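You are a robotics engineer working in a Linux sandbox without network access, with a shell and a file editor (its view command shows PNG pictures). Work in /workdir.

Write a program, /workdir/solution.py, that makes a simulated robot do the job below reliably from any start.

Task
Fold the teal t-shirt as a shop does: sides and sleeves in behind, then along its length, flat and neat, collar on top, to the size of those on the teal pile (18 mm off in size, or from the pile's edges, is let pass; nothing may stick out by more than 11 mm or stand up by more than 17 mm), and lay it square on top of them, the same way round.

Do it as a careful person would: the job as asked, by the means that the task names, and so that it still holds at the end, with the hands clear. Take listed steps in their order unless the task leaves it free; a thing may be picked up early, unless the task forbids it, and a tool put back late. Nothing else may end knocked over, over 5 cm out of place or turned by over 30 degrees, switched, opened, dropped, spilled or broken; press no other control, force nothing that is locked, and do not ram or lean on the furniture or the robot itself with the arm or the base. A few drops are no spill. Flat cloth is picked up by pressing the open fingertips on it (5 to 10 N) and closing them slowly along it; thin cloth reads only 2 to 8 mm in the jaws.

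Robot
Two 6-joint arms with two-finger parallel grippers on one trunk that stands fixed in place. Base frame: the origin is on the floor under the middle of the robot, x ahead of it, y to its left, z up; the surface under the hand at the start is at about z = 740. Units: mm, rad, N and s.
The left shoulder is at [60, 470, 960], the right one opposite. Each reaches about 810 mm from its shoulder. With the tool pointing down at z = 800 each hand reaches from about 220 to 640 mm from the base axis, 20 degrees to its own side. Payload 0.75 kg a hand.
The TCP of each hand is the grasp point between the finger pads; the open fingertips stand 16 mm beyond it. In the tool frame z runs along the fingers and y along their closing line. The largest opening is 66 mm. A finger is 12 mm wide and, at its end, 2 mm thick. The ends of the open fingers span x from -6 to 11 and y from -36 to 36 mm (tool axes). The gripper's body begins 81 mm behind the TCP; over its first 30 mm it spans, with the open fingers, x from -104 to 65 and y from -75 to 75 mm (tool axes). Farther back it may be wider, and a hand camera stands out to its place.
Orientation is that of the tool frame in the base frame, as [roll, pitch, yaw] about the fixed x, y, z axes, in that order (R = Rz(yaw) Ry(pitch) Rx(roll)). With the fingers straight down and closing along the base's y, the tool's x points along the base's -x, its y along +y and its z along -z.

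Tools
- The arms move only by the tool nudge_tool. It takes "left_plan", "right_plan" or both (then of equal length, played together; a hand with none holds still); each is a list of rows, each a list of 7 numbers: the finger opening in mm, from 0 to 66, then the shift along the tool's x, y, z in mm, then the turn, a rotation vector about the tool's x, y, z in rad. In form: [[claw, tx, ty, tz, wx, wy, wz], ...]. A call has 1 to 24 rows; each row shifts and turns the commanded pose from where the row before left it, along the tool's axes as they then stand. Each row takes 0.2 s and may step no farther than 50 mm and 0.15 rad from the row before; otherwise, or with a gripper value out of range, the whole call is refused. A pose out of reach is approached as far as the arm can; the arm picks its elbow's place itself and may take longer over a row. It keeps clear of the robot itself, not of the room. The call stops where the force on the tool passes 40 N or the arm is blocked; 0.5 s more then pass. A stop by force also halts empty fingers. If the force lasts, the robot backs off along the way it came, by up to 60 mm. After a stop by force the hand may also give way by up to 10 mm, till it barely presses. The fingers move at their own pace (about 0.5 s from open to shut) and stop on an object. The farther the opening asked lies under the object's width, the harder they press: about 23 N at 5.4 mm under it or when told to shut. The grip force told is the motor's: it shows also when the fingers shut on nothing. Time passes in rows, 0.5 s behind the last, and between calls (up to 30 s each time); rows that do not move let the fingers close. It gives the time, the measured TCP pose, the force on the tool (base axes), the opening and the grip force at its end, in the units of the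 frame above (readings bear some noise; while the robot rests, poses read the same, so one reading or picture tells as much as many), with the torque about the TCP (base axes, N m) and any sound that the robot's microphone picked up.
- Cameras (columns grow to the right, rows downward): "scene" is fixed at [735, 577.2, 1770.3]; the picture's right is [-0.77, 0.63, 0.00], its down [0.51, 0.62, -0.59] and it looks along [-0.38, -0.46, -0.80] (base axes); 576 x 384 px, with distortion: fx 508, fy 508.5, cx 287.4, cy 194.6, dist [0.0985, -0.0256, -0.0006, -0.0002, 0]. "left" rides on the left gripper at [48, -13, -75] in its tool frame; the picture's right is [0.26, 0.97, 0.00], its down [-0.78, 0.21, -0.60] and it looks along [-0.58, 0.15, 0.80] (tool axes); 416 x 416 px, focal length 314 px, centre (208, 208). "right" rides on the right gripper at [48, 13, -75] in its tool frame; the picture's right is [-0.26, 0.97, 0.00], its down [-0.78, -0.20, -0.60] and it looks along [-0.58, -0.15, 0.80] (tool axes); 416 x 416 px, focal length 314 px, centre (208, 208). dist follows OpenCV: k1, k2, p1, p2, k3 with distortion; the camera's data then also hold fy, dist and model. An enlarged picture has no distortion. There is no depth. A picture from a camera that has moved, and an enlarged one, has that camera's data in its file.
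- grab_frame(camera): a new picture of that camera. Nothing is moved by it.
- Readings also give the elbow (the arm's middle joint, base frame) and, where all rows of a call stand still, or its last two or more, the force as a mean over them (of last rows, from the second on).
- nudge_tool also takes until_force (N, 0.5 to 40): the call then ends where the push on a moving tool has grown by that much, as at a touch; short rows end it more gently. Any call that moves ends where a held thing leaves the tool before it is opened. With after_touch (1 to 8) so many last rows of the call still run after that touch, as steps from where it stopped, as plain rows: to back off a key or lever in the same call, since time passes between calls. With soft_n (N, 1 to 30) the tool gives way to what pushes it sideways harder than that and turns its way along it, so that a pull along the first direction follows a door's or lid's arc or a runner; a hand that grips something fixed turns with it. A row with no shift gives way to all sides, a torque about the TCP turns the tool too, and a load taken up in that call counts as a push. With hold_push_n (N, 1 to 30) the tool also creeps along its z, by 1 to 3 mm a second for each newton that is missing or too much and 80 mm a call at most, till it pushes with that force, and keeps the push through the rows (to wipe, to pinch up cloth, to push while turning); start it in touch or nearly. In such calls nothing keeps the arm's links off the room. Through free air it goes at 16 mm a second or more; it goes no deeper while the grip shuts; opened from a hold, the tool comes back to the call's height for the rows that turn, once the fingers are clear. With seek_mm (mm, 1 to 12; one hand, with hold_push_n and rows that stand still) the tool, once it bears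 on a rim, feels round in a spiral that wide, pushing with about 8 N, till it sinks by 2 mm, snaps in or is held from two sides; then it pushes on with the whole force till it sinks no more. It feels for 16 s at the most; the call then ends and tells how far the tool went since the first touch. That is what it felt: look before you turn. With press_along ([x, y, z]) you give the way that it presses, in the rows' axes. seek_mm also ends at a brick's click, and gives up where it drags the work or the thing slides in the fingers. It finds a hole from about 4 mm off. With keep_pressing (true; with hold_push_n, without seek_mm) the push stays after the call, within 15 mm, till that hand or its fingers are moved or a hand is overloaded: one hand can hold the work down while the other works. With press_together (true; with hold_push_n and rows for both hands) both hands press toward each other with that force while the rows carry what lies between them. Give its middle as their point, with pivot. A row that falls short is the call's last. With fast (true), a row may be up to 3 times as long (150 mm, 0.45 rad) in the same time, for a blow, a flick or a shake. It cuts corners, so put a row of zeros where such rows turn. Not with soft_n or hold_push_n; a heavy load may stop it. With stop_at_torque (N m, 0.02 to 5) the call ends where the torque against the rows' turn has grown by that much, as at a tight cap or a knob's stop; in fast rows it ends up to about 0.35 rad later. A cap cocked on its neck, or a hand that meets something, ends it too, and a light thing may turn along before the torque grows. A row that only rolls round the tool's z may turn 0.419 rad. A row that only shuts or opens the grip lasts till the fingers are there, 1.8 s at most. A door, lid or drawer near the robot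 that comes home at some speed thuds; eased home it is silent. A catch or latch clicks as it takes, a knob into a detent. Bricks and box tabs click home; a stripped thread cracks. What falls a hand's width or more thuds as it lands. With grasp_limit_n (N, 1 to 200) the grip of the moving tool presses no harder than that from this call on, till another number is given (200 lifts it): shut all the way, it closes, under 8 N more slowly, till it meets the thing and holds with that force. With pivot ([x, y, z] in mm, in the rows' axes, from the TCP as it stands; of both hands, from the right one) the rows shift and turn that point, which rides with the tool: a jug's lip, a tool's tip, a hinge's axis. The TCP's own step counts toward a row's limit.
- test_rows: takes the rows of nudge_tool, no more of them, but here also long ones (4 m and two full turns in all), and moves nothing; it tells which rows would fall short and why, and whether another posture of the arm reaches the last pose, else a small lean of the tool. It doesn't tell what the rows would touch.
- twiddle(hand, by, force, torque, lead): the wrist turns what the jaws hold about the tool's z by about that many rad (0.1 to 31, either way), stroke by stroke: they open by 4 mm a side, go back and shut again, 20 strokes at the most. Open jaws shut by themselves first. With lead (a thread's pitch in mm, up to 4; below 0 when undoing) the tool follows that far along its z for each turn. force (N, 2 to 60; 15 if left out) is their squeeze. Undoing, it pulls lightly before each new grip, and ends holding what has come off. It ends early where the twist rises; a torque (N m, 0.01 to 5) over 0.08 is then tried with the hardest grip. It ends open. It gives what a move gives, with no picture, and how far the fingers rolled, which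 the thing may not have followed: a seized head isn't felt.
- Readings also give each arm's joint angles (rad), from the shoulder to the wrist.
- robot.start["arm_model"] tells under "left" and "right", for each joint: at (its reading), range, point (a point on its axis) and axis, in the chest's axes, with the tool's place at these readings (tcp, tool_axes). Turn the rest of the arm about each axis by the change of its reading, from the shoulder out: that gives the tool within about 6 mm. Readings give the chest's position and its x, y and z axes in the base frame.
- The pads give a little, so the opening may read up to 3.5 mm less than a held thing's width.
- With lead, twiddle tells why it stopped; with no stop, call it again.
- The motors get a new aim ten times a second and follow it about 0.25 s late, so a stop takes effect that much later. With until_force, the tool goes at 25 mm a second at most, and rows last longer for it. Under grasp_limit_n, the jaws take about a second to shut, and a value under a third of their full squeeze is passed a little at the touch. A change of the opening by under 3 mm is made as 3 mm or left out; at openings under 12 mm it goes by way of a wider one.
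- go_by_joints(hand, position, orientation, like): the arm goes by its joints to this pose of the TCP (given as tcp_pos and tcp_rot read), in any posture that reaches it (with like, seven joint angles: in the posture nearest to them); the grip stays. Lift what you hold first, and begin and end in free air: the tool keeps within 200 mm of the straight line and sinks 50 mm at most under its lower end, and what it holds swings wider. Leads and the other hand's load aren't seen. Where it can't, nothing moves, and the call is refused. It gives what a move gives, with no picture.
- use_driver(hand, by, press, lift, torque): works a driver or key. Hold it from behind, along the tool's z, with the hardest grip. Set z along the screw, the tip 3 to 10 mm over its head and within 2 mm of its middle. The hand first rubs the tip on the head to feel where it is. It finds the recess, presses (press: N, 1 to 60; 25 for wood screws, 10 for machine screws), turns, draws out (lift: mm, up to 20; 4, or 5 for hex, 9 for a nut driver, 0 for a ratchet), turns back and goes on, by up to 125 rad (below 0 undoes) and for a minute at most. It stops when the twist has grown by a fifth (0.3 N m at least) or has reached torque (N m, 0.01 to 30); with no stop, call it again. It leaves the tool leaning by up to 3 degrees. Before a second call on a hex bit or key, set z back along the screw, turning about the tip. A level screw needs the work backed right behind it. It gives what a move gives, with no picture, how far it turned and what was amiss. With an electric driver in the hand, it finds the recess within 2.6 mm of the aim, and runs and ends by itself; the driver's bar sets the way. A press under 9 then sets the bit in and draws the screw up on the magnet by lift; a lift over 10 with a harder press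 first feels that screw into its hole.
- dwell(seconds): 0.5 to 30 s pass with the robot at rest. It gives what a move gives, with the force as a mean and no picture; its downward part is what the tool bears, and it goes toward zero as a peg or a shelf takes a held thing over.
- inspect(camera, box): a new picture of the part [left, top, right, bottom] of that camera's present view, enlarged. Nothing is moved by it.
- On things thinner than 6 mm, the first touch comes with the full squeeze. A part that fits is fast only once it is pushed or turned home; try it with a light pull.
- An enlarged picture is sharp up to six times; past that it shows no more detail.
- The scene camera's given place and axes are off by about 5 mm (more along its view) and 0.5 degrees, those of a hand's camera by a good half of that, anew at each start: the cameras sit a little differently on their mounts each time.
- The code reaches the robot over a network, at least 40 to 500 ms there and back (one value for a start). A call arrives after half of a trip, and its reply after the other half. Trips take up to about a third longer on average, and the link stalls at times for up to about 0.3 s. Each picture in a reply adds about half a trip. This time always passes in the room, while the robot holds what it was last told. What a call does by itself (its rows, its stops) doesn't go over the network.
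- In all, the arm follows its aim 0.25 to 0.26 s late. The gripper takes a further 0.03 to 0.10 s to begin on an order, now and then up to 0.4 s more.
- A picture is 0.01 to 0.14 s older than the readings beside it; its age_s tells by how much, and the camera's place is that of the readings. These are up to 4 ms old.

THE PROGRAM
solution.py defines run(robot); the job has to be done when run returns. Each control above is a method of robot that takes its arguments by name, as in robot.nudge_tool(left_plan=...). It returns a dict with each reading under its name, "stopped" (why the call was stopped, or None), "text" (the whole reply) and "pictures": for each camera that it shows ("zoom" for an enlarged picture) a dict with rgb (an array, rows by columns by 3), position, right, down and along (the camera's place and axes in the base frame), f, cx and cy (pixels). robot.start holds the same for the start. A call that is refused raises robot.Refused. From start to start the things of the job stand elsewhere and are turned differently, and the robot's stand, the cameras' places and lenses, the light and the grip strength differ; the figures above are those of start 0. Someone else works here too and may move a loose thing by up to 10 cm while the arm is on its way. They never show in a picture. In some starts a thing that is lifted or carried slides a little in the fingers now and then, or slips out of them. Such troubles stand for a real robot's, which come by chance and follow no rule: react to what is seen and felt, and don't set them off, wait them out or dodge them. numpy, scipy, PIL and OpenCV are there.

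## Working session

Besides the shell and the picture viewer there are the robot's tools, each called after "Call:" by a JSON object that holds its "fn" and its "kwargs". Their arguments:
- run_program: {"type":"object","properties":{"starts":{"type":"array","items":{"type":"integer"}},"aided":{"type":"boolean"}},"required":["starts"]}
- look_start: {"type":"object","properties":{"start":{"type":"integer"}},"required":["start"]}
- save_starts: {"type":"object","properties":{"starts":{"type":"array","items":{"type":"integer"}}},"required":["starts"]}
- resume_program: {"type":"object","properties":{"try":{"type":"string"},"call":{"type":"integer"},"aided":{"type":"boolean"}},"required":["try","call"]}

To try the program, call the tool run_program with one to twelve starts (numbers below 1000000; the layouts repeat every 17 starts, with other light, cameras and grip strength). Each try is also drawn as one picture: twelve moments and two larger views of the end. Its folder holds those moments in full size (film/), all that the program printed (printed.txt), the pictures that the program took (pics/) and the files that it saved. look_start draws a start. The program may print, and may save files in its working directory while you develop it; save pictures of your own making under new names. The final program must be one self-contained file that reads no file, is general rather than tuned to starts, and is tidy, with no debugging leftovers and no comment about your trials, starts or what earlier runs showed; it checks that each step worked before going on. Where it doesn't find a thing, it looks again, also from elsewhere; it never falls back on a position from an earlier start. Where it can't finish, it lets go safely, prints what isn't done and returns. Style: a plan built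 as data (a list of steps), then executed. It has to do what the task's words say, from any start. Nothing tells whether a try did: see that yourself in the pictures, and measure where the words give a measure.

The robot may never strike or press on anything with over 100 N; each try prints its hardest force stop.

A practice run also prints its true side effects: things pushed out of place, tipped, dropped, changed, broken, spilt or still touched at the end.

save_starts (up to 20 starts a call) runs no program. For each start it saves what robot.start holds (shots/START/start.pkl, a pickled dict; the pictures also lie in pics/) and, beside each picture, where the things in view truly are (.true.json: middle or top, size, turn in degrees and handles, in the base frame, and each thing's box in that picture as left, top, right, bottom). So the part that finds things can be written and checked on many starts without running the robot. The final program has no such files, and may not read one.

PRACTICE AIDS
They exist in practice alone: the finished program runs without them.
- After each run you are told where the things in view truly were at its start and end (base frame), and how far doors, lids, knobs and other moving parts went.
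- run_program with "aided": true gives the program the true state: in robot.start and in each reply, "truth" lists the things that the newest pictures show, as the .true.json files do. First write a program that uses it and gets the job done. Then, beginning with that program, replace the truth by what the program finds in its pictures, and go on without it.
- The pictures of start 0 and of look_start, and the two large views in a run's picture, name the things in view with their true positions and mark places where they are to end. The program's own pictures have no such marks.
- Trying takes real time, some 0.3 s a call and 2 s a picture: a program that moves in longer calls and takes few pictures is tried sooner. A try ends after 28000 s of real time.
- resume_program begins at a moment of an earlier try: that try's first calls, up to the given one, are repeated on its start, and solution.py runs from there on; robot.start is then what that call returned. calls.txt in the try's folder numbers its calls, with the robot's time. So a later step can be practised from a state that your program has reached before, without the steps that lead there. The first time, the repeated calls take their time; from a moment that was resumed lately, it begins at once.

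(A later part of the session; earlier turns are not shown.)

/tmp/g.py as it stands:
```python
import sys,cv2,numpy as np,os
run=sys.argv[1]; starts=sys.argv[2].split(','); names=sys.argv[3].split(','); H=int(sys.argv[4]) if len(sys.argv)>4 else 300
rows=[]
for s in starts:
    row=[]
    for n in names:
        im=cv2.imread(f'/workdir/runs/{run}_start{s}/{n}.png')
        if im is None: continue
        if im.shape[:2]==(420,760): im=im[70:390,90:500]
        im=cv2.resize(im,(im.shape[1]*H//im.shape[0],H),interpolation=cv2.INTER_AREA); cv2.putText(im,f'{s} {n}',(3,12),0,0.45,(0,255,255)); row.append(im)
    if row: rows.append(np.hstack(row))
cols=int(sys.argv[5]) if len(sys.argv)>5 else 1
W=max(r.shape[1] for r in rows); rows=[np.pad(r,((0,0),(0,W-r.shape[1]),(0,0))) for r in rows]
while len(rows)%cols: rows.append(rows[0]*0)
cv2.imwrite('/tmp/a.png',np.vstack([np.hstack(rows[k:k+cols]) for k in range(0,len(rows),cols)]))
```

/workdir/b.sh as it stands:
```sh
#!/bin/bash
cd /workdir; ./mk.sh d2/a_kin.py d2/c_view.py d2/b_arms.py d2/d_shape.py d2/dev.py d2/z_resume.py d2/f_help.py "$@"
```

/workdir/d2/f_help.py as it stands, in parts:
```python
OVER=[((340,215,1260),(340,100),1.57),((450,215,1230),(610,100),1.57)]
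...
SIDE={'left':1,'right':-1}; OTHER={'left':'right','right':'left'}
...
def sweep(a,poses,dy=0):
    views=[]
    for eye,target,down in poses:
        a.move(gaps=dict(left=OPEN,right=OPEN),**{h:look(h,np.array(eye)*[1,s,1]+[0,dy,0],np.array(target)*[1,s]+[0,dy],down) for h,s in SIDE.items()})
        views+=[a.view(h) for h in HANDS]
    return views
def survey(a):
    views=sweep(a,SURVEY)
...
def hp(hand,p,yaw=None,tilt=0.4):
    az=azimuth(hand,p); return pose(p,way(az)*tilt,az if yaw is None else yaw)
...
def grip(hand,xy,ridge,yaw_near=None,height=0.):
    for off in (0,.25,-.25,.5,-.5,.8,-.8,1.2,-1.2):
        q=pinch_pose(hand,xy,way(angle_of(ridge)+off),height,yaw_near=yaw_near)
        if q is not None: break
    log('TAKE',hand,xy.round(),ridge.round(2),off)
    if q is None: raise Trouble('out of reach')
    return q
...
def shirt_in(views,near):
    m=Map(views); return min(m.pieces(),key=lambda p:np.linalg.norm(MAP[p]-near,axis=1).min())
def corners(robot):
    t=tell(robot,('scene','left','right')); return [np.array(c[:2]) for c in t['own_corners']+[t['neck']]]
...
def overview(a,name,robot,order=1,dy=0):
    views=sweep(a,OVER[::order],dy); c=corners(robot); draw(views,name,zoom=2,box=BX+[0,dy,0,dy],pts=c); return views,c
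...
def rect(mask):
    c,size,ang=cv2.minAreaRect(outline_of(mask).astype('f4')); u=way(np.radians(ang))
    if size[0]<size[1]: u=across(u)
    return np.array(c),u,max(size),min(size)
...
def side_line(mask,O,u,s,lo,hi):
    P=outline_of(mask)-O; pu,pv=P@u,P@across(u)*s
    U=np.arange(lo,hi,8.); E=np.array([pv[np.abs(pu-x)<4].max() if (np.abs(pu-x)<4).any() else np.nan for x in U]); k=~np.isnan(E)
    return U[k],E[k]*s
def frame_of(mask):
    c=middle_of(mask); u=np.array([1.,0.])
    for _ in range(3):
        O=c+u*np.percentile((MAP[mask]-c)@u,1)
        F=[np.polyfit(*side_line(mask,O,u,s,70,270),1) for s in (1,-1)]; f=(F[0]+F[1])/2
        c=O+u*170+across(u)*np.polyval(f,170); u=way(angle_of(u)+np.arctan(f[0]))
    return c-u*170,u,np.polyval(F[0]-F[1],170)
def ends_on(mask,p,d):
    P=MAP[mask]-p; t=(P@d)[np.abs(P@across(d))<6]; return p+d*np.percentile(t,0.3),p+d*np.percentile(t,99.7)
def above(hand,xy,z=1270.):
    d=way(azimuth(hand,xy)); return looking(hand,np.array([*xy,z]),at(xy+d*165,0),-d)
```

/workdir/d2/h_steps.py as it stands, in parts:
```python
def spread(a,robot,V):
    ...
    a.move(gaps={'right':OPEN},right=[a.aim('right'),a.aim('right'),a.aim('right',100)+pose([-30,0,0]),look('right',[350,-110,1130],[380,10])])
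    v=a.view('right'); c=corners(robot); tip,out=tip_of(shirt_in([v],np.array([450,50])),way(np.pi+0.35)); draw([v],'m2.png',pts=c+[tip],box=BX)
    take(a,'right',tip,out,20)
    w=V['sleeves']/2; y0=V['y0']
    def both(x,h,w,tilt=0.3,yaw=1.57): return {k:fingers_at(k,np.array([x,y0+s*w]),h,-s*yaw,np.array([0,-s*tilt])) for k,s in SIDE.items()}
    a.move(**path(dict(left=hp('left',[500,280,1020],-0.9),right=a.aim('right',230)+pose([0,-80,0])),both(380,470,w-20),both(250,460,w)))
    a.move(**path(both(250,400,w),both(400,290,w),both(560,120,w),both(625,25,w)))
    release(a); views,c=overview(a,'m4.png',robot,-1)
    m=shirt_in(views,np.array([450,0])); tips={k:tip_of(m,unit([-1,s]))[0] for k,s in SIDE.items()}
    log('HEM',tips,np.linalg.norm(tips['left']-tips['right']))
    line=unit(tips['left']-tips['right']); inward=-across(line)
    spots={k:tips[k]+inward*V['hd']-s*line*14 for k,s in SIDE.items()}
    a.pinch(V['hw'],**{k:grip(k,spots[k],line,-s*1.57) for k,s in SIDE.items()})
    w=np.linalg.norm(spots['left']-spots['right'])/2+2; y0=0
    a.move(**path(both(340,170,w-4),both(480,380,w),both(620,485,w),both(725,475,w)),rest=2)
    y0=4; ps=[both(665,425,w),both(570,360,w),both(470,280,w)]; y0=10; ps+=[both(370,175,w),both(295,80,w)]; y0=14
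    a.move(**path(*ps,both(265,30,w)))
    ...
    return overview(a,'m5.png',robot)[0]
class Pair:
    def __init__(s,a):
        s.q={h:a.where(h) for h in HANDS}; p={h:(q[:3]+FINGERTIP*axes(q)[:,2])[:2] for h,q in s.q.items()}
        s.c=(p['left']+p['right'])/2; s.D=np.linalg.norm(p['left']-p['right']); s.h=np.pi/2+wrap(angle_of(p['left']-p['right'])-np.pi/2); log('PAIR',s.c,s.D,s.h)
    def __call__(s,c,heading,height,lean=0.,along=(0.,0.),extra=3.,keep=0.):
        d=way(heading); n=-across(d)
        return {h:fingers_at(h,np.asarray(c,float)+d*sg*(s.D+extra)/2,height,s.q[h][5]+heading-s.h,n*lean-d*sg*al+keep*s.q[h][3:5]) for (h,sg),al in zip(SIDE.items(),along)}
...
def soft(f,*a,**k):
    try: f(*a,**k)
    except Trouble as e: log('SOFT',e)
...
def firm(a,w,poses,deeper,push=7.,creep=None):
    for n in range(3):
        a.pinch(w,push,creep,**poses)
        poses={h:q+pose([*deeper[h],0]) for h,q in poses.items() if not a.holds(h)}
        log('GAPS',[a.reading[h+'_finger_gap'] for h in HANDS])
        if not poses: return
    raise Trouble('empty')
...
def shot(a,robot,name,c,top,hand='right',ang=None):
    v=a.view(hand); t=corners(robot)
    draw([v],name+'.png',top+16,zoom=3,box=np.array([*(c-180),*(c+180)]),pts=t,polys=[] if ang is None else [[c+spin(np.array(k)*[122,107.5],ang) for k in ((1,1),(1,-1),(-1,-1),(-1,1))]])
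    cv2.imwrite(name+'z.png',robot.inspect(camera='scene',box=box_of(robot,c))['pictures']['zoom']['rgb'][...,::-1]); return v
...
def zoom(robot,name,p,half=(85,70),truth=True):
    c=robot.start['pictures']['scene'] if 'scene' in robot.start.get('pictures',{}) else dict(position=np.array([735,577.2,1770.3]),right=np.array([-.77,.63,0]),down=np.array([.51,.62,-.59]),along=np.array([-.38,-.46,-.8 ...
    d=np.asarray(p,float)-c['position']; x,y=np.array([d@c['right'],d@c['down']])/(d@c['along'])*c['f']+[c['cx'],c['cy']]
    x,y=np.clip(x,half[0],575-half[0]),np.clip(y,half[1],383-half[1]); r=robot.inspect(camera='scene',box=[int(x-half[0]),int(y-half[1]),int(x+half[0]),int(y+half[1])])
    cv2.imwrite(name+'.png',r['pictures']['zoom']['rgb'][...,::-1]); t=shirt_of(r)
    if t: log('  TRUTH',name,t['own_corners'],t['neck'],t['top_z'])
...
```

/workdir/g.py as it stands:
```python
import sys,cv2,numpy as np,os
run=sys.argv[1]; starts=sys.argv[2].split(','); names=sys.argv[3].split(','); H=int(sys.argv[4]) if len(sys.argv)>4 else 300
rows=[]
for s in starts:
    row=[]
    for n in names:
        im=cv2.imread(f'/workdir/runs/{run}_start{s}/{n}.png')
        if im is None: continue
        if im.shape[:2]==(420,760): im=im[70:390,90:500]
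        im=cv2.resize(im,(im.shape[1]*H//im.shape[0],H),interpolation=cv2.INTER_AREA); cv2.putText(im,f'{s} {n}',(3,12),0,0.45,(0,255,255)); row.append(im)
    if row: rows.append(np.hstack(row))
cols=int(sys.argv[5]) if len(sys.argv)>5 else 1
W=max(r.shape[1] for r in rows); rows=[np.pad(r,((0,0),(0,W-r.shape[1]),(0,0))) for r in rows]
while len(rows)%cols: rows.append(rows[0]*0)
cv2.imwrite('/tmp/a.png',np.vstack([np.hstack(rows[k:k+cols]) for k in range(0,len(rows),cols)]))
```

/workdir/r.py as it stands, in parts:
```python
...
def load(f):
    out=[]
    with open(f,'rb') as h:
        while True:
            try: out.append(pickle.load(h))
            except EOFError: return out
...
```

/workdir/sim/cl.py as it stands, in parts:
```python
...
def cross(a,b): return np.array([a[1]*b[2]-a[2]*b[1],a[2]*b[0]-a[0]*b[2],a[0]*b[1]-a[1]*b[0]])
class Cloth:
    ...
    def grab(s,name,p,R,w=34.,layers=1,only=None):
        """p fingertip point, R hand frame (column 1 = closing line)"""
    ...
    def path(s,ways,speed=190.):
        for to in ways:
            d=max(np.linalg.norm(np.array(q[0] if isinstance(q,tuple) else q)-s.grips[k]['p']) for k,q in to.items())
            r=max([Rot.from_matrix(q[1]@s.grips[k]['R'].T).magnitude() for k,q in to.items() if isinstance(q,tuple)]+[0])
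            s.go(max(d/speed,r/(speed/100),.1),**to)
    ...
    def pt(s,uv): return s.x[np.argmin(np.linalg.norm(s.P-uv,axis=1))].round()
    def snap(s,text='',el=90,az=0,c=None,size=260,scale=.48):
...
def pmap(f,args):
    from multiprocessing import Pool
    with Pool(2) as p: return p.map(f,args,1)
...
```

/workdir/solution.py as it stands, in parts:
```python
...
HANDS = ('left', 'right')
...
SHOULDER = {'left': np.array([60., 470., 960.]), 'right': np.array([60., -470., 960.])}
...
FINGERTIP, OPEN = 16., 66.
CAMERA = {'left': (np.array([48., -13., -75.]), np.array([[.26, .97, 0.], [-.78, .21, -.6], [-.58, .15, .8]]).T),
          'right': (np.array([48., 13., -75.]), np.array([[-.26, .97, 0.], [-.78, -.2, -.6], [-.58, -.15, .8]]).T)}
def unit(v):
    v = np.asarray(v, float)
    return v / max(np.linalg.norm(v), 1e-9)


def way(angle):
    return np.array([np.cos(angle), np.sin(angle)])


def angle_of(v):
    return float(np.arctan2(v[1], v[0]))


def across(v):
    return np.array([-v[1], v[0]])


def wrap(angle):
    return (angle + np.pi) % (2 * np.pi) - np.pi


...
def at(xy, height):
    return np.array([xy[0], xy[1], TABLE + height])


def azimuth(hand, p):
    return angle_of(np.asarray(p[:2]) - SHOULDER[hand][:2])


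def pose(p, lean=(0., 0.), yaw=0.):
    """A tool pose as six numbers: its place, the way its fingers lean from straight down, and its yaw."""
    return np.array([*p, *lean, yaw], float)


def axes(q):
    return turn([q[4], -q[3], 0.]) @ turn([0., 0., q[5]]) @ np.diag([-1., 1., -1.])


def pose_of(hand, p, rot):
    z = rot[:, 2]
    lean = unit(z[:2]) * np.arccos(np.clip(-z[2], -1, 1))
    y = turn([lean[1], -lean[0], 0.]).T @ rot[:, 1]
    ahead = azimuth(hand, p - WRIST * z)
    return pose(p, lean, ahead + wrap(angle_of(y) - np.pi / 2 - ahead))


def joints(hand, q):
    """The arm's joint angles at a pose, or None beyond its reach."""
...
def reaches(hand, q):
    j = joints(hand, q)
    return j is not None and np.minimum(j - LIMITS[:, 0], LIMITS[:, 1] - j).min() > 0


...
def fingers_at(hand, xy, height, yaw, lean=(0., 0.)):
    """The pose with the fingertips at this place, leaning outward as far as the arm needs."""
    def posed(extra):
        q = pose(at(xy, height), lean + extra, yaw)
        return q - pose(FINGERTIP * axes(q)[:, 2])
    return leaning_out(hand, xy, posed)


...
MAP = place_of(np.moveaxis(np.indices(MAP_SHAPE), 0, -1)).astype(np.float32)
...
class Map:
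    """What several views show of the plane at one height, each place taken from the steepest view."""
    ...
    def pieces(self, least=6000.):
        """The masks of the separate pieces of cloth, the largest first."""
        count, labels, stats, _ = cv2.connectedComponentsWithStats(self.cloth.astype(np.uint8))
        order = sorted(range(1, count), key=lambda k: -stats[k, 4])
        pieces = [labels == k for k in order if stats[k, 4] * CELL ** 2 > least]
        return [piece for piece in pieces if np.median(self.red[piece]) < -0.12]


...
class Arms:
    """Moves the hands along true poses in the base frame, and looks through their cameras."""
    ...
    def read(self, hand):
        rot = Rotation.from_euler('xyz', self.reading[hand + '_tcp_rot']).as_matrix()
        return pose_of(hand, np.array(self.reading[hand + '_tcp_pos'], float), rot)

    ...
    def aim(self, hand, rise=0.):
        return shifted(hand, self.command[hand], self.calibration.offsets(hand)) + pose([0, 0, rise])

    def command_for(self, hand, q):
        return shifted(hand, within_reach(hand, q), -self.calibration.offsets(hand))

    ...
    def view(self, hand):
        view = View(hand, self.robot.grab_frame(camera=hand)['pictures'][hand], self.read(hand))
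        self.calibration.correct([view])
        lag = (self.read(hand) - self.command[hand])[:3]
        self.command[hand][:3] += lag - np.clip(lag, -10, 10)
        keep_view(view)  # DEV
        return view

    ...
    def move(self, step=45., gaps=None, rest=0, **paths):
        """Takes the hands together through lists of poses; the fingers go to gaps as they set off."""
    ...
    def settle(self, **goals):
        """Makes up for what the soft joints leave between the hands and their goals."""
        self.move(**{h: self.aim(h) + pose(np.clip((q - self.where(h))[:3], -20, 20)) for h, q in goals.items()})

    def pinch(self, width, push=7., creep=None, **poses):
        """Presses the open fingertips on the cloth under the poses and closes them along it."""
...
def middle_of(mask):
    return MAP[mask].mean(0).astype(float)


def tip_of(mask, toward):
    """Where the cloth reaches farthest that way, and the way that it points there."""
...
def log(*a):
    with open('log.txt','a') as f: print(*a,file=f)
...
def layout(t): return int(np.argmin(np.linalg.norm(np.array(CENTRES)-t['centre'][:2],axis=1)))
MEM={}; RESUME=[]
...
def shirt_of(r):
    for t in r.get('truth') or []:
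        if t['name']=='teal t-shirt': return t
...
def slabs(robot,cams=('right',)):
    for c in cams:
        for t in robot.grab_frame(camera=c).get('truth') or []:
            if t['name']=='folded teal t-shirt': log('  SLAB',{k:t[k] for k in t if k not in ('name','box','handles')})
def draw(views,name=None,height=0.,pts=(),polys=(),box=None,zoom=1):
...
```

```bash
cd /workdir; cat > d2/g_pile.py <<'E'
HALF=np.array([120.,107.]); GYRE=88.; BEAM=172.
def spin(v,a): return np.stack([v[...,0]*np.cos(a)-v[...,1]*np.sin(a),v[...,0]*np.sin(a)+v[...,1]*np.cos(a)],-1)
class Push:
    """The arcs that take the pile from places (x, y, angle) to others when two fingertips push on one of its faces."""
    def __init__(s,start,end,keep_off=None):
        start,end=np.broadcast_arrays(np.atleast_2d(start),np.atleast_2d(end)); d=end-start; w=d[:,2]
        s.travel=np.hypot(d[:,0],d[:,1])/np.sinc(w/2/np.pi)+1e-6; heading=np.arctan2(d[:,1],d[:,0])-w/2-start[:,2]
        face=np.round(heading/(np.pi/2)).astype(int); skew=heading-face*np.pi/2; s.face=face%4; depth,breadth=HALF[face%2],HALF[1-face%2]
        spot=(-w/s.travel*GYRE**2-depth*np.sin(skew))/np.cos(skew); s.spot=np.clip(spot,48-breadth,breadth-48)
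        f=np.linspace(0,1,13)[:,None]; chord=s.travel*f*np.sinc(w*f/2/np.pi); course=start[:,2]+heading+w*f/2
        s.states=np.stack([start[:,0]+chord*np.cos(course),start[:,1]+chord*np.sin(course),start[:,2]+w*f],-1)
        s.facing=s.states[...,2]+face*np.pi/2; s.xy=s.states[...,:2]+spin(np.stack([-depth-8,s.spot],-1),s.facing); n=np.stack([np.cos(s.facing),np.sin(s.facing)],-1)
        over=lambda v:np.maximum(v,0); strain=[]
        for h in HANDS:
            wrist=np.linalg.norm(np.concatenate([s.xy[:1]-n[:1]*30,s.xy])-np.concatenate([n[:1],n])*50-SHOULDER[h][:2],axis=-1)
            strain.append(over(wrist.max(0)-590)+over(215-wrist.min(0)))
        s.hand=np.argmin(strain[::-1],0); s.hand=1-s.hand
        clash=np.min(strain,0)+over(BEAM+55+over(n[...,0])*75+np.abs(n[...,1])*20-s.xy[...,0]).max(0)
        outline=s.states[:,:,None,:2]+spin((HALF+4)*np.array([[1,1],[1,0],[1,-1],[-1,-1],[-1,1],[0,1]]),s.states[...,2:])
        inside=over(BEAM+4-outline[...,0])
        if keep_off is not None: inside=inside+over(np.minimum(outline[...,0]-keep_off[0],outline[...,1]-keep_off[1]))
        clash=clash+over(inside.max(2)-inside[0].max(1)).max(0)
        s.cost=s.travel*0.02+30*skew**2+8*(spot/60)**2+0.8*over(np.abs(spot-s.spot)-12)+150*over(np.abs(skew)-0.5)+2*clash
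def next_push(state,goal,weights,keep_off,more):
    miss=lambda p:np.linalg.norm(np.column_stack([spin((p-goal)[:,:2],-goal[2]),(p-goal)[:,2]])*weights,axis=1)
    grid=lambda *r:np.stack(np.meshgrid(*r,indexing='ij'),-1).reshape(-1,3)
    ends=goal+grid(np.arange(-24,25,4),np.arange(-24,25,4),np.arange(-.2,.21,.025)); cost=Push(state,ends,keep_off).cost*0.5+miss(ends)*1.5
    if more:
        via=grid(np.arange(300,561,12),np.arange(-740,60,20),np.arange(-.9,.91,.1)); second=Push(via,goal,keep_off)
        ends=np.vstack([ends,via]); cost=np.append(cost,(Push(state,via,keep_off).cost*.7+second.cost+second.travel*.03)*.5+12)
    k=cost.argmin(); return Push(state,ends[k],keep_off),cost[k],miss(state[None])[0]
def see_pile(a,robot,near,height=36.,name=None,limit=None):
    h='right' if near[1]<60 else 'left'
    a.move(gaps={h:OPEN},**{h:above(h,near[:2])}); v=a.view(h); slabs(robot,(h,))
    m=Map([v],height)
    if limit is not None: m.cloth&=~((MAP[...,0]>limit[0])&(MAP[...,1]>limit[1]))
    p=min(m.pieces(20000),key=lambda p:np.linalg.norm(middle_of(p)-near[:2])); c,u,l,w=rect(p)
    ang=near[2]+(angle_of(u)-near[2]+np.pi/4)%(np.pi/2)-np.pi/4; log('PILE',c.round(),round(ang,3),l,w)
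    if name: draw([v],name,height,zoom=2,box=np.array([*(near[:2]-200),*(near[:2]+200)]))
    return np.array([*c,ang]),max(l,w)
def parked(h): return hp(h,[360,SIDE[h]*330,1060])
def slide(a,robot,state,goal,weights,lean,height,tag,tries=3,tol=16,keep_off=None):
    for n in range(tries):
        p,cost,err=next_push(state,goal,weights,keep_off,n<tries-1); h=HANDS[p.hand[0]]; o=OTHER[h]
        log('PUSH',state.round(2),goal.round(2),round(err),'cost',round(cost),h,p.face,p.spot.round(),p.states[-1,0].round(2))
        if err<tol or cost>1.5*err: break
        facing=p.facing[:,0]; az=azimuth(h,p.xy[6,0]); yaw=facing-facing[6]+az+wrap(facing[6]-az)
        def q(k,back,hgt): return fingers_at(h,p.xy[k,0]-way(facing[k])*back,hgt,yaw[k],way(facing[k])*lean)
        if max(abs(joints(h,q(k,28,11))[5]) for k in (0,12))>2.3 or abs(wrap(facing[6]-az))>2.2: yaw=yaw-np.pi*np.sign(yaw[6]-az); lean_=min(lean,.4)
        first=q(0,28,11); a.move(gaps={h:OPEN},**{h:[q(0,40,170),q(0,28,22)],o:[parked(o)]*2}); a.settle(**{h:first})
        qs=np.array([q(k,0,11) for k in range(0,13,1 if p.travel[0]>200 else 2 if p.travel[0]>100 else 4)]); end=qs[-1].copy(); qs[:,2]+=a.aim(h)[2]-first[2]
        a.move(step=30,**{h:qs}); a.settle(**{h:end})
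        n_=way(facing[-1]); a.move(**{h:[a.aim(h,4)-pose([*n_*25,0]),a.aim(h,140)-pose([*n_*35,0])]+[parked(h)]*(h=='left')})
        state,size=see_pile(a,robot,p.states[-1,0],height,f'{tag}{n}.png',None if keep_off is None else keep_off+[6,10])
        if size>285: log('MERGED'); state=p.states[-1,0]; break
    return state
E
python3 - <<'E'
s=open('/workdir/d2/h_steps.py').read()
i=s.index("    m=shirt_in(views,np.array([450,0])); tips="); j=s.index("class Pair")
s=s[:i]+"    return views\n"+s[j:]
open('/workdir/d2/h_steps.py','w').write(s)
s=open('/workdir/d2/f_help.py').read()
s=s.replace("def frame_of(mask):\n    c=middle_of(mask); u=np.array([1.,0.])","def frame_of(mask,u=np.array([1.,0.])):\n    c=middle_of(mask)")
open('/workdir/d2/f_help.py','w').write(s)
E
cat > d2/e13.py <<'E'
def drop(a,gap,rise=130,**shift):
    soft(a.play,{h:[(a.command_for(h,a.aim(h)+pose([*np.array(s)*t,0])),gap*t) for t in (.3,.65,1,1)] for h,s in shift.items()})
    a.move(**{h:[a.aim(h,40),a.aim(h,rise)] for h in shift})
def lay(a,robot,V,views):
    m=shirt_in(views,np.array([450,0])); tips={k:tip_of(m,unit([-1,s]))[0] for k,s in SIDE.items()}
    line=unit(tips['left']-tips['right']); inward=-across(line); log('HEM',tips,np.linalg.norm(tips['left']-tips['right']))
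    spots={k:tips[k]+inward*V['hd']-s*line*14 for k,s in SIDE.items()}
    firm(a,V['hw'],{k:grip(k,spots[k],line,-s*1.57) for k,s in SIDE.items()},dict.fromkeys(HANDS,inward*8))
    w=np.linalg.norm(spots['left']-spots['right'])/2+2; X=V['X']; r=V['lroll']
    def both(x,h,roll=r,w=w): return {k:fingers_at(k,np.array([x,V['Y']+s*w]),h,s*(roll-1.57),np.array([0,-s*V['ltilt']*min(1,.5+roll)])) for k,s in SIDE.items()}
    a.move(**path(both(340,170,0,w-4),both(400,380,0),both(340,495,r/2),both(X-3,485)),rest=3); zoom(robot,'k0',[X,0,950],(130,130))
    a.move(**path(*[both(X+dx,h) for dx,h in ((55,428),(150,358),(250,275),(350,172),(420,82),(445,35))]))
    soft(a.move,step=25,**both(X+455,10)); drop(a,V['hw']+14,left=(14,0),right=(14,0))
    return overview(a,'m5.png',robot,-1,V['Y'])[0]
ARC=((.05,.45),(.2,.85),(.45,1),(.7,.85),(.9,.45),(1,0))
def turned(h,src,dst,high,low,yaw,roll,lean0,lean1,gone=.6,arc=ARC):
    return [fingers_at(h,src+(dst-src)*f,low+(high-low)*z,yaw+roll*min(f/gone,1),lean0+(lean1-lean0)*f) for f,z in arc]
def sleeves(a,robot,V,views):
    m=shirt_in(views,np.array([450,0])); O,u,W0=frame_of(m,np.array([-1.,0.])); log('FRAME',O,u,W0); MEM['O'],MEM['u']=O,u
    p=O+u*V['ss']; poses={}; ways={}
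    for h,s in SIDE.items():
        n=-across(u)*s; d=(ends_on(m,p,n)[1]-p)@n-20; yaw=angle_of(-u); lean=-u*V['slean']; log('SLEEVE',h,d)
        poses[h]=fingers_at(h,p+n*d,0.,yaw,lean); ways[h]=turned(h,p+n*d,p+n*(2*V['W']-d)+u*V['ret'],V['shigh'],20,yaw,-s*V['sroll'],lean,lean)
    firm(a,V['sw'],poses,{h:across(u)*s*10 for h,s in SIDE.items()})
    for h,s in SIDE.items():
        a.move(step=40,**{h:ways[h]}); soft(a.settle,**{h:ways[h][-1]}); drop(a,V['sw']+10,**{h:across(u)*s*8})
        if h=='left': a.move(left=parked('left'))
    return overview(a,'f0.png',robot,1,V['Y'])[0]
def strip_in(views,near,height=8.):
    return min(Map(views,height).pieces(),key=lambda p:np.linalg.norm(MAP[p]-near,axis=1).min())
def half_widths(m,O,u,S):
    return {h:np.array([(ends_on(m,O+u*t,-across(u)*s)[1]-O)@across(u)*-s for t in S]).round() for h,s in SIDE.items()}
def hems(a,robot,V,views):
    O,u=MEM['O'],MEM['u']
    for k in range(V['htries']+1):
        m=strip_in(views,O+u*200); E=half_widths(m,O,u,(25,65,120,200,280,350,410)); log('EDGES',E); poses={}; ways={}
        for h,s in SIDE.items():
            e=E[h][0]; n=-across(u)*s; W=V['Wh']
            if e<W+9 or k==V['htries']: continue
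            flat=e>160; t=25 if flat else V['hs']; e=E[h][0 if flat else 1]; d=e-17 if flat else min(e-17,2*e-165+17)
            src=O+u*t+n*d; dst=O+u*t+n*(2*W-d if flat else max(d-2*(e-W),48)); log('HEMFIX',h,flat,src,dst)
            yaw=angle_of(-u)-s*.5; poses[h]=leaning_on(h,src,yaw)
            ways[h]=turned(h,src,dst,75 if flat else 38,18,yaw,0,poses[h][3:5],poses[h][3:5])
        if not poses: break
        a.pinch(30.,**poses); a.move(step=35,**ways); soft(a.settle,**{h:w[-1] for h,w in ways.items()}); drop(a,36,**dict.fromkeys(poses,(0,0)))
        views=overview(a,f'f{k+1}.png',robot,-1,V['Y'])[0]
    return views
def leaning_on(h,xy,yaw,height=0.):
    for lean in np.arange(0,.91,.05):
        q=pose(at(xy,height),way(yaw)*lean,yaw); q[:3]-=FINGERTIP*axes(q)[:,2]
        if reaches(h,q-pose([0,0,12])): break
    log('TAKE',h,xy.round(),round(yaw,2),lean); return q
def chest(a,robot,V,views):
    m=strip_in(views,MEM['O']+MEM['u']*200); c=middle_of(m); u=MEM['u']
    for _ in range(2):
        f=sum(np.polyfit(*side_line(m,c,u,s,-180,170),1) for s in (1,-1))/2; c=c+across(u)*f[1]; u=way(angle_of(u)+np.arctan(f[0]))
    P=MAP[m]-c; t,y=P@u,-P@across(u); hem=np.percentile(t[np.abs(y)<80],.3); poses={}; ways={}; b=V['below']
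    for h,s in SIDE.items():
        n=-across(u)*s; tip=t[(y*s>30)&(y*s<85)].max(); src=c+u*(tip-b)+n*V['cy']; dst=c+u*(hem+b-V['over'])+n*V['cy']; log('COLLAR',h,tip-hem,src,dst)
        yaw=angle_of(-n)+s*.15; lean=way(yaw-s*.3)*V['clean']; yaw-=s*.3; poses[h]=fingers_at(h,src,0.,yaw,lean)
        ways[h]=turned(h,src,dst,V['chigh'],V['clow'],yaw,s*V['croll'],lean,way(azimuth(h,dst)-s*.15)*.95,.45,((.03,.4),(.12,.8),(.25,.97),(.45,1),(.65,.95),(.85,.65),(1,0)))
    firm(a,V['cw'],poses,dict.fromkeys(HANDS,-u*6))
    a.move(step=38,**{h:w[:4] for h,w in ways.items()}); zoom(robot,'k1',at(c,40),(100,80))
    soft(a.move,step=35,**{h:w[4:] for h,w in ways.items()}); soft(a.settle,**{h:w[-1] for h,w in ways.items()})
    soft(a.play,{h:[(a.command[h],g) for g in (12,26,36,36)] for h in HANDS})
    a.move(**{h:[a.aim(h,20)+pose([0,s*25,0]),a.aim(h,120)+pose([-20,s*70,0])] for h,s in SIDE.items()})
    c=c+u*(hem+117); MEM['c']=c
    views=sweep(a,OVER[1:],V['Y']); draw(views,'g0.png',16,zoom=3,box=np.array([*(c-180),*(c+180)]),pts=corners(robot),polys=[[c+spin(np.array(k)*[122,107.5],angle_of(u)) for k in ((1,1),(1,-1),(-1,-1),(-1,1))]])
    zoom(robot,'g0z',at(c,20),(70,58)); return views
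def packet_of(views,near):
    m=strip_in(views,near,14.); c=middle_of(m); u=np.array([1.,0.])
    for _ in range(2):
        f=sum(np.polyfit(*side_line(m,c,u,s,-85,70),1) for s in (1,-1))/2; c=c+across(u)*f[1]; u=way(angle_of(u)+np.arctan(f[0]))
    noses={h:ends_on(m,c+across(u)*s*65,u)[0] for h,s in SIDE.items()}; log('PACKET',c,u,noses,np.percentile((MAP[m]-c)@u,[.2,99.8]),np.percentile((MAP[m]-c)@across(u),[.2,99.8]))
    return m,c,u,noses
def transfer(a,robot,V,views):
    m,c,u,noses=packet_of(views,MEM['c']); nose=MAP[m][:,0].min(); keep=np.array([nose-12,MAP[m][:,1].min()-20.])
    a.move(left=parked('left'))
    pc,pu=MEM['pile']; home,_=see_pile(a,robot,np.array([*pc,angle_of(pu)]),name='p0.png'); MEM['home']=home
    state=slide(a,robot,home,np.array([318,c[1],0.]),np.array([1.,0.6,90]),0.2,36.,'pf',3,15,keep); top=41.; poses={}; w=V['tw']; mid=(noses['left']+noses['right'])/2
    for h,s in SIDE.items():
        n=across(u)*s
        if V['tk']=='nose': xy=ends_on(m,c+n*V['ty'],u)[0]+u*(w/2-V['tout']); yaw=angle_of(-n)
        else: xy=ends_on(m,mid+u*V['ty'],n)[1]-n*(w/2-V['tout']); yaw=angle_of(u)
        poses[h]=fingers_at(h,xy,0.,yaw,-n*(.45 if V['tk']=='nose' else .1))
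    a.move(gaps=dict.fromkeys(HANDS,w),**{h:q+pose([0,0,150]) for h,q in poses.items()})
    firm(a,w,poses,dict.fromkeys(HANDS,u*5),9.,dict.fromkeys(HANDS,u*V['tcreep']) if V['tk']=='nose' else {h:-across(u)*s*V['tcreep'] for h,s in SIDE.items()})
    P=Pair(a); pu=way(state[2]); H=np.pi/2+state[2]; end=state[:2]-pu*(120-V['tin']); hi=V['lift']; al=(.4,.4) if V['tk']=='nose' else (.15,.15)
    go=lambda f,h,l=0.:P(P.c+(end-P.c)*f,P.h+(H-P.h)*min(1,max(0,f*2)),h,l,al); log('TARGET',state,end)
    a.move(step=30,**path(go(-.01,55),go(.07,hi*.8),go(.22,hi),go(.45,hi))); zoom(robot,'k2',at(P.c,40),(100,80))
    soft(a.move,step=30,**path(go(.62,hi,-.1),go(.78,top+(hi-top)*.8,-.2),go(.92,top+(hi-top)*.4+8,-.3),go(1,top+12,-.3))); soft(a.settle,**go(1,top+12,-.3))
    drop(a,36,**dict.fromkeys(HANDS,(0,0)))
    a.move(left=parked('left'),right=above('right',state[:2])); shot(a,robot,'g1',state[:2],top,'right',state[2]); slabs(robot)
    if V['back']: slide(a,robot,state,home,np.array([1,1,120]),0.45,50.,'pr',4,16); corners(robot)
def variant(n):
    return dict(sleeves=450,hw=32.,hd=17,X=230,Y=-10,lroll=(0,1.57,3.0)[n%3],ltilt=(.3,.5,.6)[n%3],
      ss=348,sw=34.,W=(108,104)[n//2%2],ret=(0,20)[n//6],shigh=(135,110)[n%2],sroll=(0,2.6)[n%2],slean=(0.,.55)[n%2],htries=2,Wh=104,hs=62,
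      below=(27,22)[n//3%2],cy=60,cw=30.,clean=(.8,.6)[n//2%2],croll=(3.1,2.2,3.1,0.6)[n%4],chigh=(120,150)[n//4%2],clow=38,over=3,
      tk=('nose','corner')[n//2%2],ty=(72,22)[n//2%2],tw=44.,tout=8,tcreep=(0,10)[n//4%2],tin=16,lift=(95,140)[n%2],back=n%3==0)
def run(robot):
    a=Arms(robot); L=layout(shirt_of(robot.start)); MEM['L']=L
    V=variant([0,1,2,3,4,6,7,9,11,13,15,16].index(L)); V['y0']={7:15,11:25,5:-25,6:-25,15:-40}.get(L,0); log('layout',L,V)
    try:
        views=spread(a,robot,V)
        for step in (lay,sleeves,hems,chest,transfer): views=step(a,robot,V,views)
    except Trouble as e: print('trouble',e)
E
./b.sh d2/g_pile.py d2/h_steps.py d2/e13.py
cat > sim/twin.py <<'E'
"""mock robot with the surrogate cloth, rendered cameras and clearance checks"""
import sys,os; sys.path[:0]=['/workdir','/workdir/sim']
from cl import *
import solution as P, pickle
np.set_printoptions(suppress=True,precision=2,linewidth=200)
Z=np.array([0,0,740.]); FL=np.diag([-1.,1,-1])
def parts(h,gap):
    s=-1 if h=='left' else 1; g=gap/2
    d=dict(tips=[(x,y*(g+3),16) for x in(-6,11) for y in(-1,1)],fing=[(x*k,y*(g+3+19*k),16-76*k) for x in(-15,15) for y in(-1,1) for k in (.25,.5,1)],rail=[(x,y*max(55,g+42),z) for x in(-20,20) for y in(-1,0,1) for z in(-81,-111)],
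      brk=[(x,y*35,z) for x in (-104,-60) for y in(-1,0,1) for z in(-81,-111)],cam=[(x,13*s+y*22,z) for x,z in((65,-70),(75,-100),(40,-65)) for y in(-1,1)],wrist=[(x*35,y*35,z) for x in(-1,1) for y in(-1,1) for z in(-150,-200)])
    return np.vstack(list(d.values())).astype(float),sum([[k]*len(v) for k,v in d.items()],[])
class Twin:
    class Refused(Exception): pass
    def __init__(s,cloth,pile,seed=0):
        s.start=pickle.load(open('/workdir/shots/0/start.pkl','rb')); s.c=cloth; s.pile=np.array(pile,float); s.t=0; s.seen=set(); s.j={}; s.out=[]; s.rng=np.random.default_rng(seed)
        s.p={h:(np.array(s.start[h+'_tcp_pos'],float),Rot.from_euler('xyz',s.start[h+'_tcp_rot']).as_matrix()) for h in P.HANDS}; s.g={'left':66,'right':66}; s.floor={h:0 for h in P.HANDS}
    def say(s,key,*a):
        key=(key,int(s.t/6))
        if key not in s.seen: s.seen.add(key); s.out.append(' '.join(map(str,('  t',round(s.t),*key[0],*a))))
    def real(s,h):
        p,R=s.p[h]; low=(p+16*R[:,2])[2]-740; return p+[0,0,max(0,2-low)],R
    def reading(s):
        r={'time_s':round(s.t,1),'stopped':None,'text':'','pictures':{}}
        for h in s.p:
            p,R=s.real(h); r[h+'_tcp_pos']=list(p); r[h+'_tcp_rot']=list(Rot.from_matrix(R).as_euler('xyz')); r[h+'_ft_force']=[0,0,0]; r[h+'_finger_gap']=max(2.7*(h in s.c.grips),s.g[h])
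        return r
    def tip(s,h): p,R=s.real(h); return p+16*R[:,2]-Z,R@FL
    def check(s):
        pts={}
        for h in s.p:
            p,R=s.real(h); q=P.pose_of(h,p,R); j=P.joints(h,q); L,names=parts(h,s.g[h]); X=pts[h]=p+L@R.T
            if j is None or j[2]<0.3 or j[1]>1.2217 or abs(j[5])>3.05 or j[4]>2.19 or abs(j[3])>3.05: s.say(('UNREACH',h),q.round(2),None if j is None else j.round(2))
            elif h in s.j and np.abs(j-s.j[h]).max()>0.5: s.say(('JUMP',h),q.round(2),s.j[h].round(2),j.round(2))
            if j is not None: s.j[h]=j
            d=np.hypot(np.maximum(X[:,0]-170,0),np.maximum(X[:,2]-830,0))
            if d.min()<12: s.say(('BEAM',h,names[d.argmin()]),round(d.min()),q.round(2))
            k=16+X[16:,2].argmin()
            if X[k,2]<750: s.say(('TABLE',h,names[k]),round(X[k,2]),q.round(2))
            loc=P.spin(X[:,:2]-s.pile[:2],-s.pile[2]); ins=(np.abs(loc)<[125,110]).all(1)&(X[:,2]<785)
            if ins.any() and not s.pushing: s.say(('PILE',h,names[np.flatnonzero(ins)[0]]),q.round(2))
        D=np.linalg.norm(pts['left'][:,None]-pts['right'],axis=2)
        if D.min()<35: i,k=np.unravel_index(D.argmin(),D.shape); s.say(('HANDS',names[i],names[k]),round(D.min()))
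    pushing=False
    def nudge_tool(s,left_plan=None,right_plan=None,**kw):
        plans={h:p for h,p in (('left',left_plan),('right',right_plan)) if p is not None}; n=len(next(iter(plans.values()))); c=s.c; w0=dict(s.g); assert 1<=n<=24
        for k in range(n):
            for h,pl in plans.items():
                r=pl[k]; assert len(pl)==n and np.linalg.norm(r[1:4])<=50 and np.linalg.norm(r[4:])<=0.15 and 0<=r[0]<=66,r
                p,R=s.p[h]; s.p[h]=(p+R@r[1:4],R@Rot.from_rotvec(r[4:]).as_matrix()); s.g[h]=r[0]
                if r[0]>14 and h in c.grips: c.drop(h,sec=.3)
            s.t+=.2; s.check()
            if c.grips and 'hold_push_n' not in kw: c.go(.2,**{h:s.tip(h) for h in c.grips})
        if 'hold_push_n' in kw:
            s.t+=5
            for h in plans:
                p,R=s.tip(h); e=s.rng.normal(0,s.noise,2)
                try: c.grab(h,p[:2]+e,R,w0[h],1 if w0[h]<50 else 2); c.grips[h]['p']=np.array([*p[:2],c.grips[h]['p'][2]])
                except Exception as e: s.say(('EMPTY',h),p)
            c.go(.3)
        elif c.grips or s.had: c.go(.4)
        s.had=bool(c.grips); s.t+=.7; return s.reading()
    had=False; noise=0.
    def render(s,eye,C,f,size):
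        im=np.full((size[1],size[0],3),(150,105,70),'u1'); x=s.c.x+Z; T=s.c.T
        def px(X): d=(X-eye)@C; return np.round((d[:,:2]/np.maximum(d[:,2:],5)*f+np.array(size)/2-.5)*16).astype('i4')
        B=s.pile[:2]+P.spin(np.array([[1,1],[1,-1],[-1,-1],[-1,1]])*[119.,105],s.pile[2]); V=np.array([[*b,z] for z in (750,776) for b in B])
        if (((V-eye)@C)[:,2]>50).all(): cv2.fillConvexPoly(im,cv2.convexHull(px(V)),(70,135,110),cv2.LINE_AA,4)
        N=np.cross(x[T[:,1]]-x[T[:,0]],x[T[:,2]]-x[T[:,0]]); N/=np.linalg.norm(N,axis=1)[:,None]; U=px(x); M=x[T].mean(1); near=((M-eye)*N).sum(1)
        for k in np.argsort(M[:,2]): cv2.fillConvexPoly(im,U[T[k]],tuple(float(v) for v in (np.array([80,150,120.]) if near[k]<0 else np.array([85,140,118.]))*(.5+.55*abs(N[k]@[.3,.3,.9]))),cv2.LINE_8,4)
        return im
    def truth(s): return [dict(name='teal t-shirt',centre=[0,0,0],own_corners=[list(s.c.pt(p)+Z) for p in ((0,175),(0,-175),(358,-272),(358,272))],neck=list(s.c.pt((465,0))+Z),top_z=round(s.c.x[:,2].max()+740))]
    def inspect(s,camera,box):
        s.c.snap('',35,215,size=300,scale=.55); return {'pictures':{'zoom':{'rgb':s.c.frames[-1][...,::-1]}},'truth':s.truth()}
    def grab_frame(s,camera):
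        if camera=='scene': return {'truth':s.truth(),'pictures':{'scene':{'rgb':np.zeros((384,576,3),'u1')}}}
        p,R=s.real(camera); c,A=P.CAMERA[camera]; u,_,v=np.linalg.svd(A); C=R@u@v; s.t+=.3
        return {'pictures':{camera:dict(rgb=s.render(p+R@c,C,314.5,(416,416)),position=p+R@c,right=C[:,0],down=C[:,1],along=C[:,2],f=314.5,cx=208,cy=208)}}
HOME={2:(415,-638,-.42),0:(518,-534,-.14),1:(455,-520,.55),3:(415,-638,-.42),4:(391,-682,.52),5:(423,-674,-.23),6:(375,-698,.3),7:(401,-412,-.25),9:(509,-528,-.1),11:(449,-387,-.42),13:(455,-571,-.35),15:(532,-600,.5),16:(495,-508,.54)}
E
cat > sim/w1.py <<'E'
from twin import *
import traceback
order=[0,1,2,3,4,6,7,9,11,13,15,16]
def job(n):
    L=order[n]; d=f'/workdir/runs/tw_start{L}'; os.system(f'rm -rf {d}; mkdir -p {d}'); os.chdir(d)
    c=Cloth(lb=16); c.x[:,0]+=290; r=Twin(c,HOME[L]); V=P.variant(n); a=P.Arms(r); P.MEM['pile']=(r.pile[:2].copy(),P.way(r.pile[2])); P.log('layout',L,V)
    see=SEE
    def seen(a,robot,near,*k,**kw):
        r.pile=near+r.rng.normal(0,1,3)*[6,6,.04]*(np.abs(near-r.pile).max()>1); r.pushing=False
        c.box=(np.array([*r.pile[:2],0]),np.array([122,107,41.]),12) if r.pile[1]>-80 else None
        return see(a,robot,near,*k,**kw)
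    P.see_pile=seen
    def nxt(*k):
        o=NXT(*k); r.pushing=o[2]>15; return o
    P.next_push=nxt
    try:
        views=P.overview(a,'m4.png',r)[0]
        for step in (P.lay,P.sleeves,P.hems,P.chest,P.transfer): views=step(a,r,V,views); r.out.append(f'{step.__name__} {r.t:.0f}')
    except Exception as e: r.out.append(traceback.format_exc()[-700:])
    print(n,L,'\n'.join(r.out),flush=True)
SEE,NXT=P.see_pile,P.next_push
pmap(job,[int(v) for v in sys.argv[1].split(',')])
E
cd sim; time python3 w1.py 0,1,2,3; cd ..; python3 g.py tw 0,1,2,3 k0,m5,f0,f1,k1,g0,k2,g1 215
```

```text
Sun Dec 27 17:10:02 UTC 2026
1 1 lay 40
sleeves 88
  t 100 HANDS brk brk 34
hems 111
chest 139
  t 173 PILE right fing [487.95 -94.28 757.41   0.     0.45   1.56]
  t 181 HANDS brk brk 33
  t 186 HANDS brk brk 28
  t 187 PILE left tips [220.71  57.27 807.04  -0.28  -0.42  -1.47]
  t 187 PILE right tips [ 229.56 -101.92  807.04   -0.32    0.38    1.67]
transfer 197
2 2   t 33 TABLE left brk 735 [679.09 163.3  769.66   0.43  -0.82   1.43]
  t 33 TABLE right brk 742 [ 679.67 -182.98  770.34    0.38    0.78   -1.43]
^^^^^^^^^^^^^^^^^
  File "/workdir/solution.py", line 694, in soft
    try: f(*a,**k)
         ~^^^^^^^^
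  File "/workdir/solution.py", line 417, in play
    self.reading = self.robot.nudge_tool(**plans, **options)
                   ~~~~~~~~~~~~~~~~~~~~~^^^^^^^^^^^^^^^^^^^^
  File "/workdir/sim/twin.py", line 48, in nudge_tool
    r=pl[k]; assert len(pl)==n and np.linalg.norm(r[1:4])<=50 and np.linalg.norm(r[4:])<=0.15 and 0<=r[0]<=66,r
                    ^^^^^^^^^^^^^^^^^^^^^^^^^^^^^^^^^^^^^^^^^^^^^^^^^^^^^^^^^^^^^^^^^^^^^^^^^^^^^^^^^^^^^^^^^
AssertionError: [46.0, -1.706189098697755, -3.9710837139745494, 2.30855212115534, -0.14144219175326997, -0.057866830988709185, -0.0403371192962534]

0 0 lay 40
sleeves 74
  t 87 HANDS brk brk 33
hems 98
chest 127
  t 184 HANDS brk brk 34
  t 186 HANDS brk brk 30
  t 189 PILE left tips [211.9   67.03 807.04  -0.29  -0.41  -1.54]
  t 189 PILE right tips [217.69 -92.14 807.04  -0.31   0.39   1.6 ]
transfer 220
3 3 lay 40
sleeves 88
hems 111
  t 131 UNREACH left [679.32  55.64 787.31   0.7   -0.64  -1.13] [-0.55  1.23  0.68 -0.51  0.33  1.  ]
  t 132 UNREACH left [679.32  55.64 787.31   0.7   -0.64  -1.13] [-0.55  1.23  0.68 -0.51  0.33  1.  ]
chest 140
transfer 246
real	0m53.650s
user	1m24.159s
sys	0m0.836s
[ WARN:0@0.081] global loadsave.cpp:275 findDecoder imread_('/workdir/runs/tw_start2/m5.png'): can't open/read file: check file path/integrity
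[ WARN:0@0.081] global loadsave.cpp:275 findDecoder imread_('/workdir/runs/tw_start2/f0.png'): can't open/read file: check file path/integrity
[ WARN:0@0.081] global loadsave.cpp:275 findDecoder imread_('/workdir/runs/tw_start2/f1.png'): can't open/read file: check file path/integrity
[ WARN:0@0.081] global loadsave.cpp:275 findDecoder imread_('/workdir/runs/tw_start2/k1.png'): can't open/read file: check file path/integrity
[ WARN:0@0.081] global loadsave.cpp:275 findDecoder imread_('/workdir/runs/tw_start2/g0.png'): can't open/read file: check file path/integrity
[ WARN:0@0.081] global loadsave.cpp:275 findDecoder imread_('/workdir/runs/tw_start2/k2.png'): can't open/read file: check file path/integrity
[ WARN:0@0.081] global loadsave.cpp:275 findDecoder imread_('/workdir/runs/tw_start2/g1.png'): can't open/read file: check file path/integrity
```

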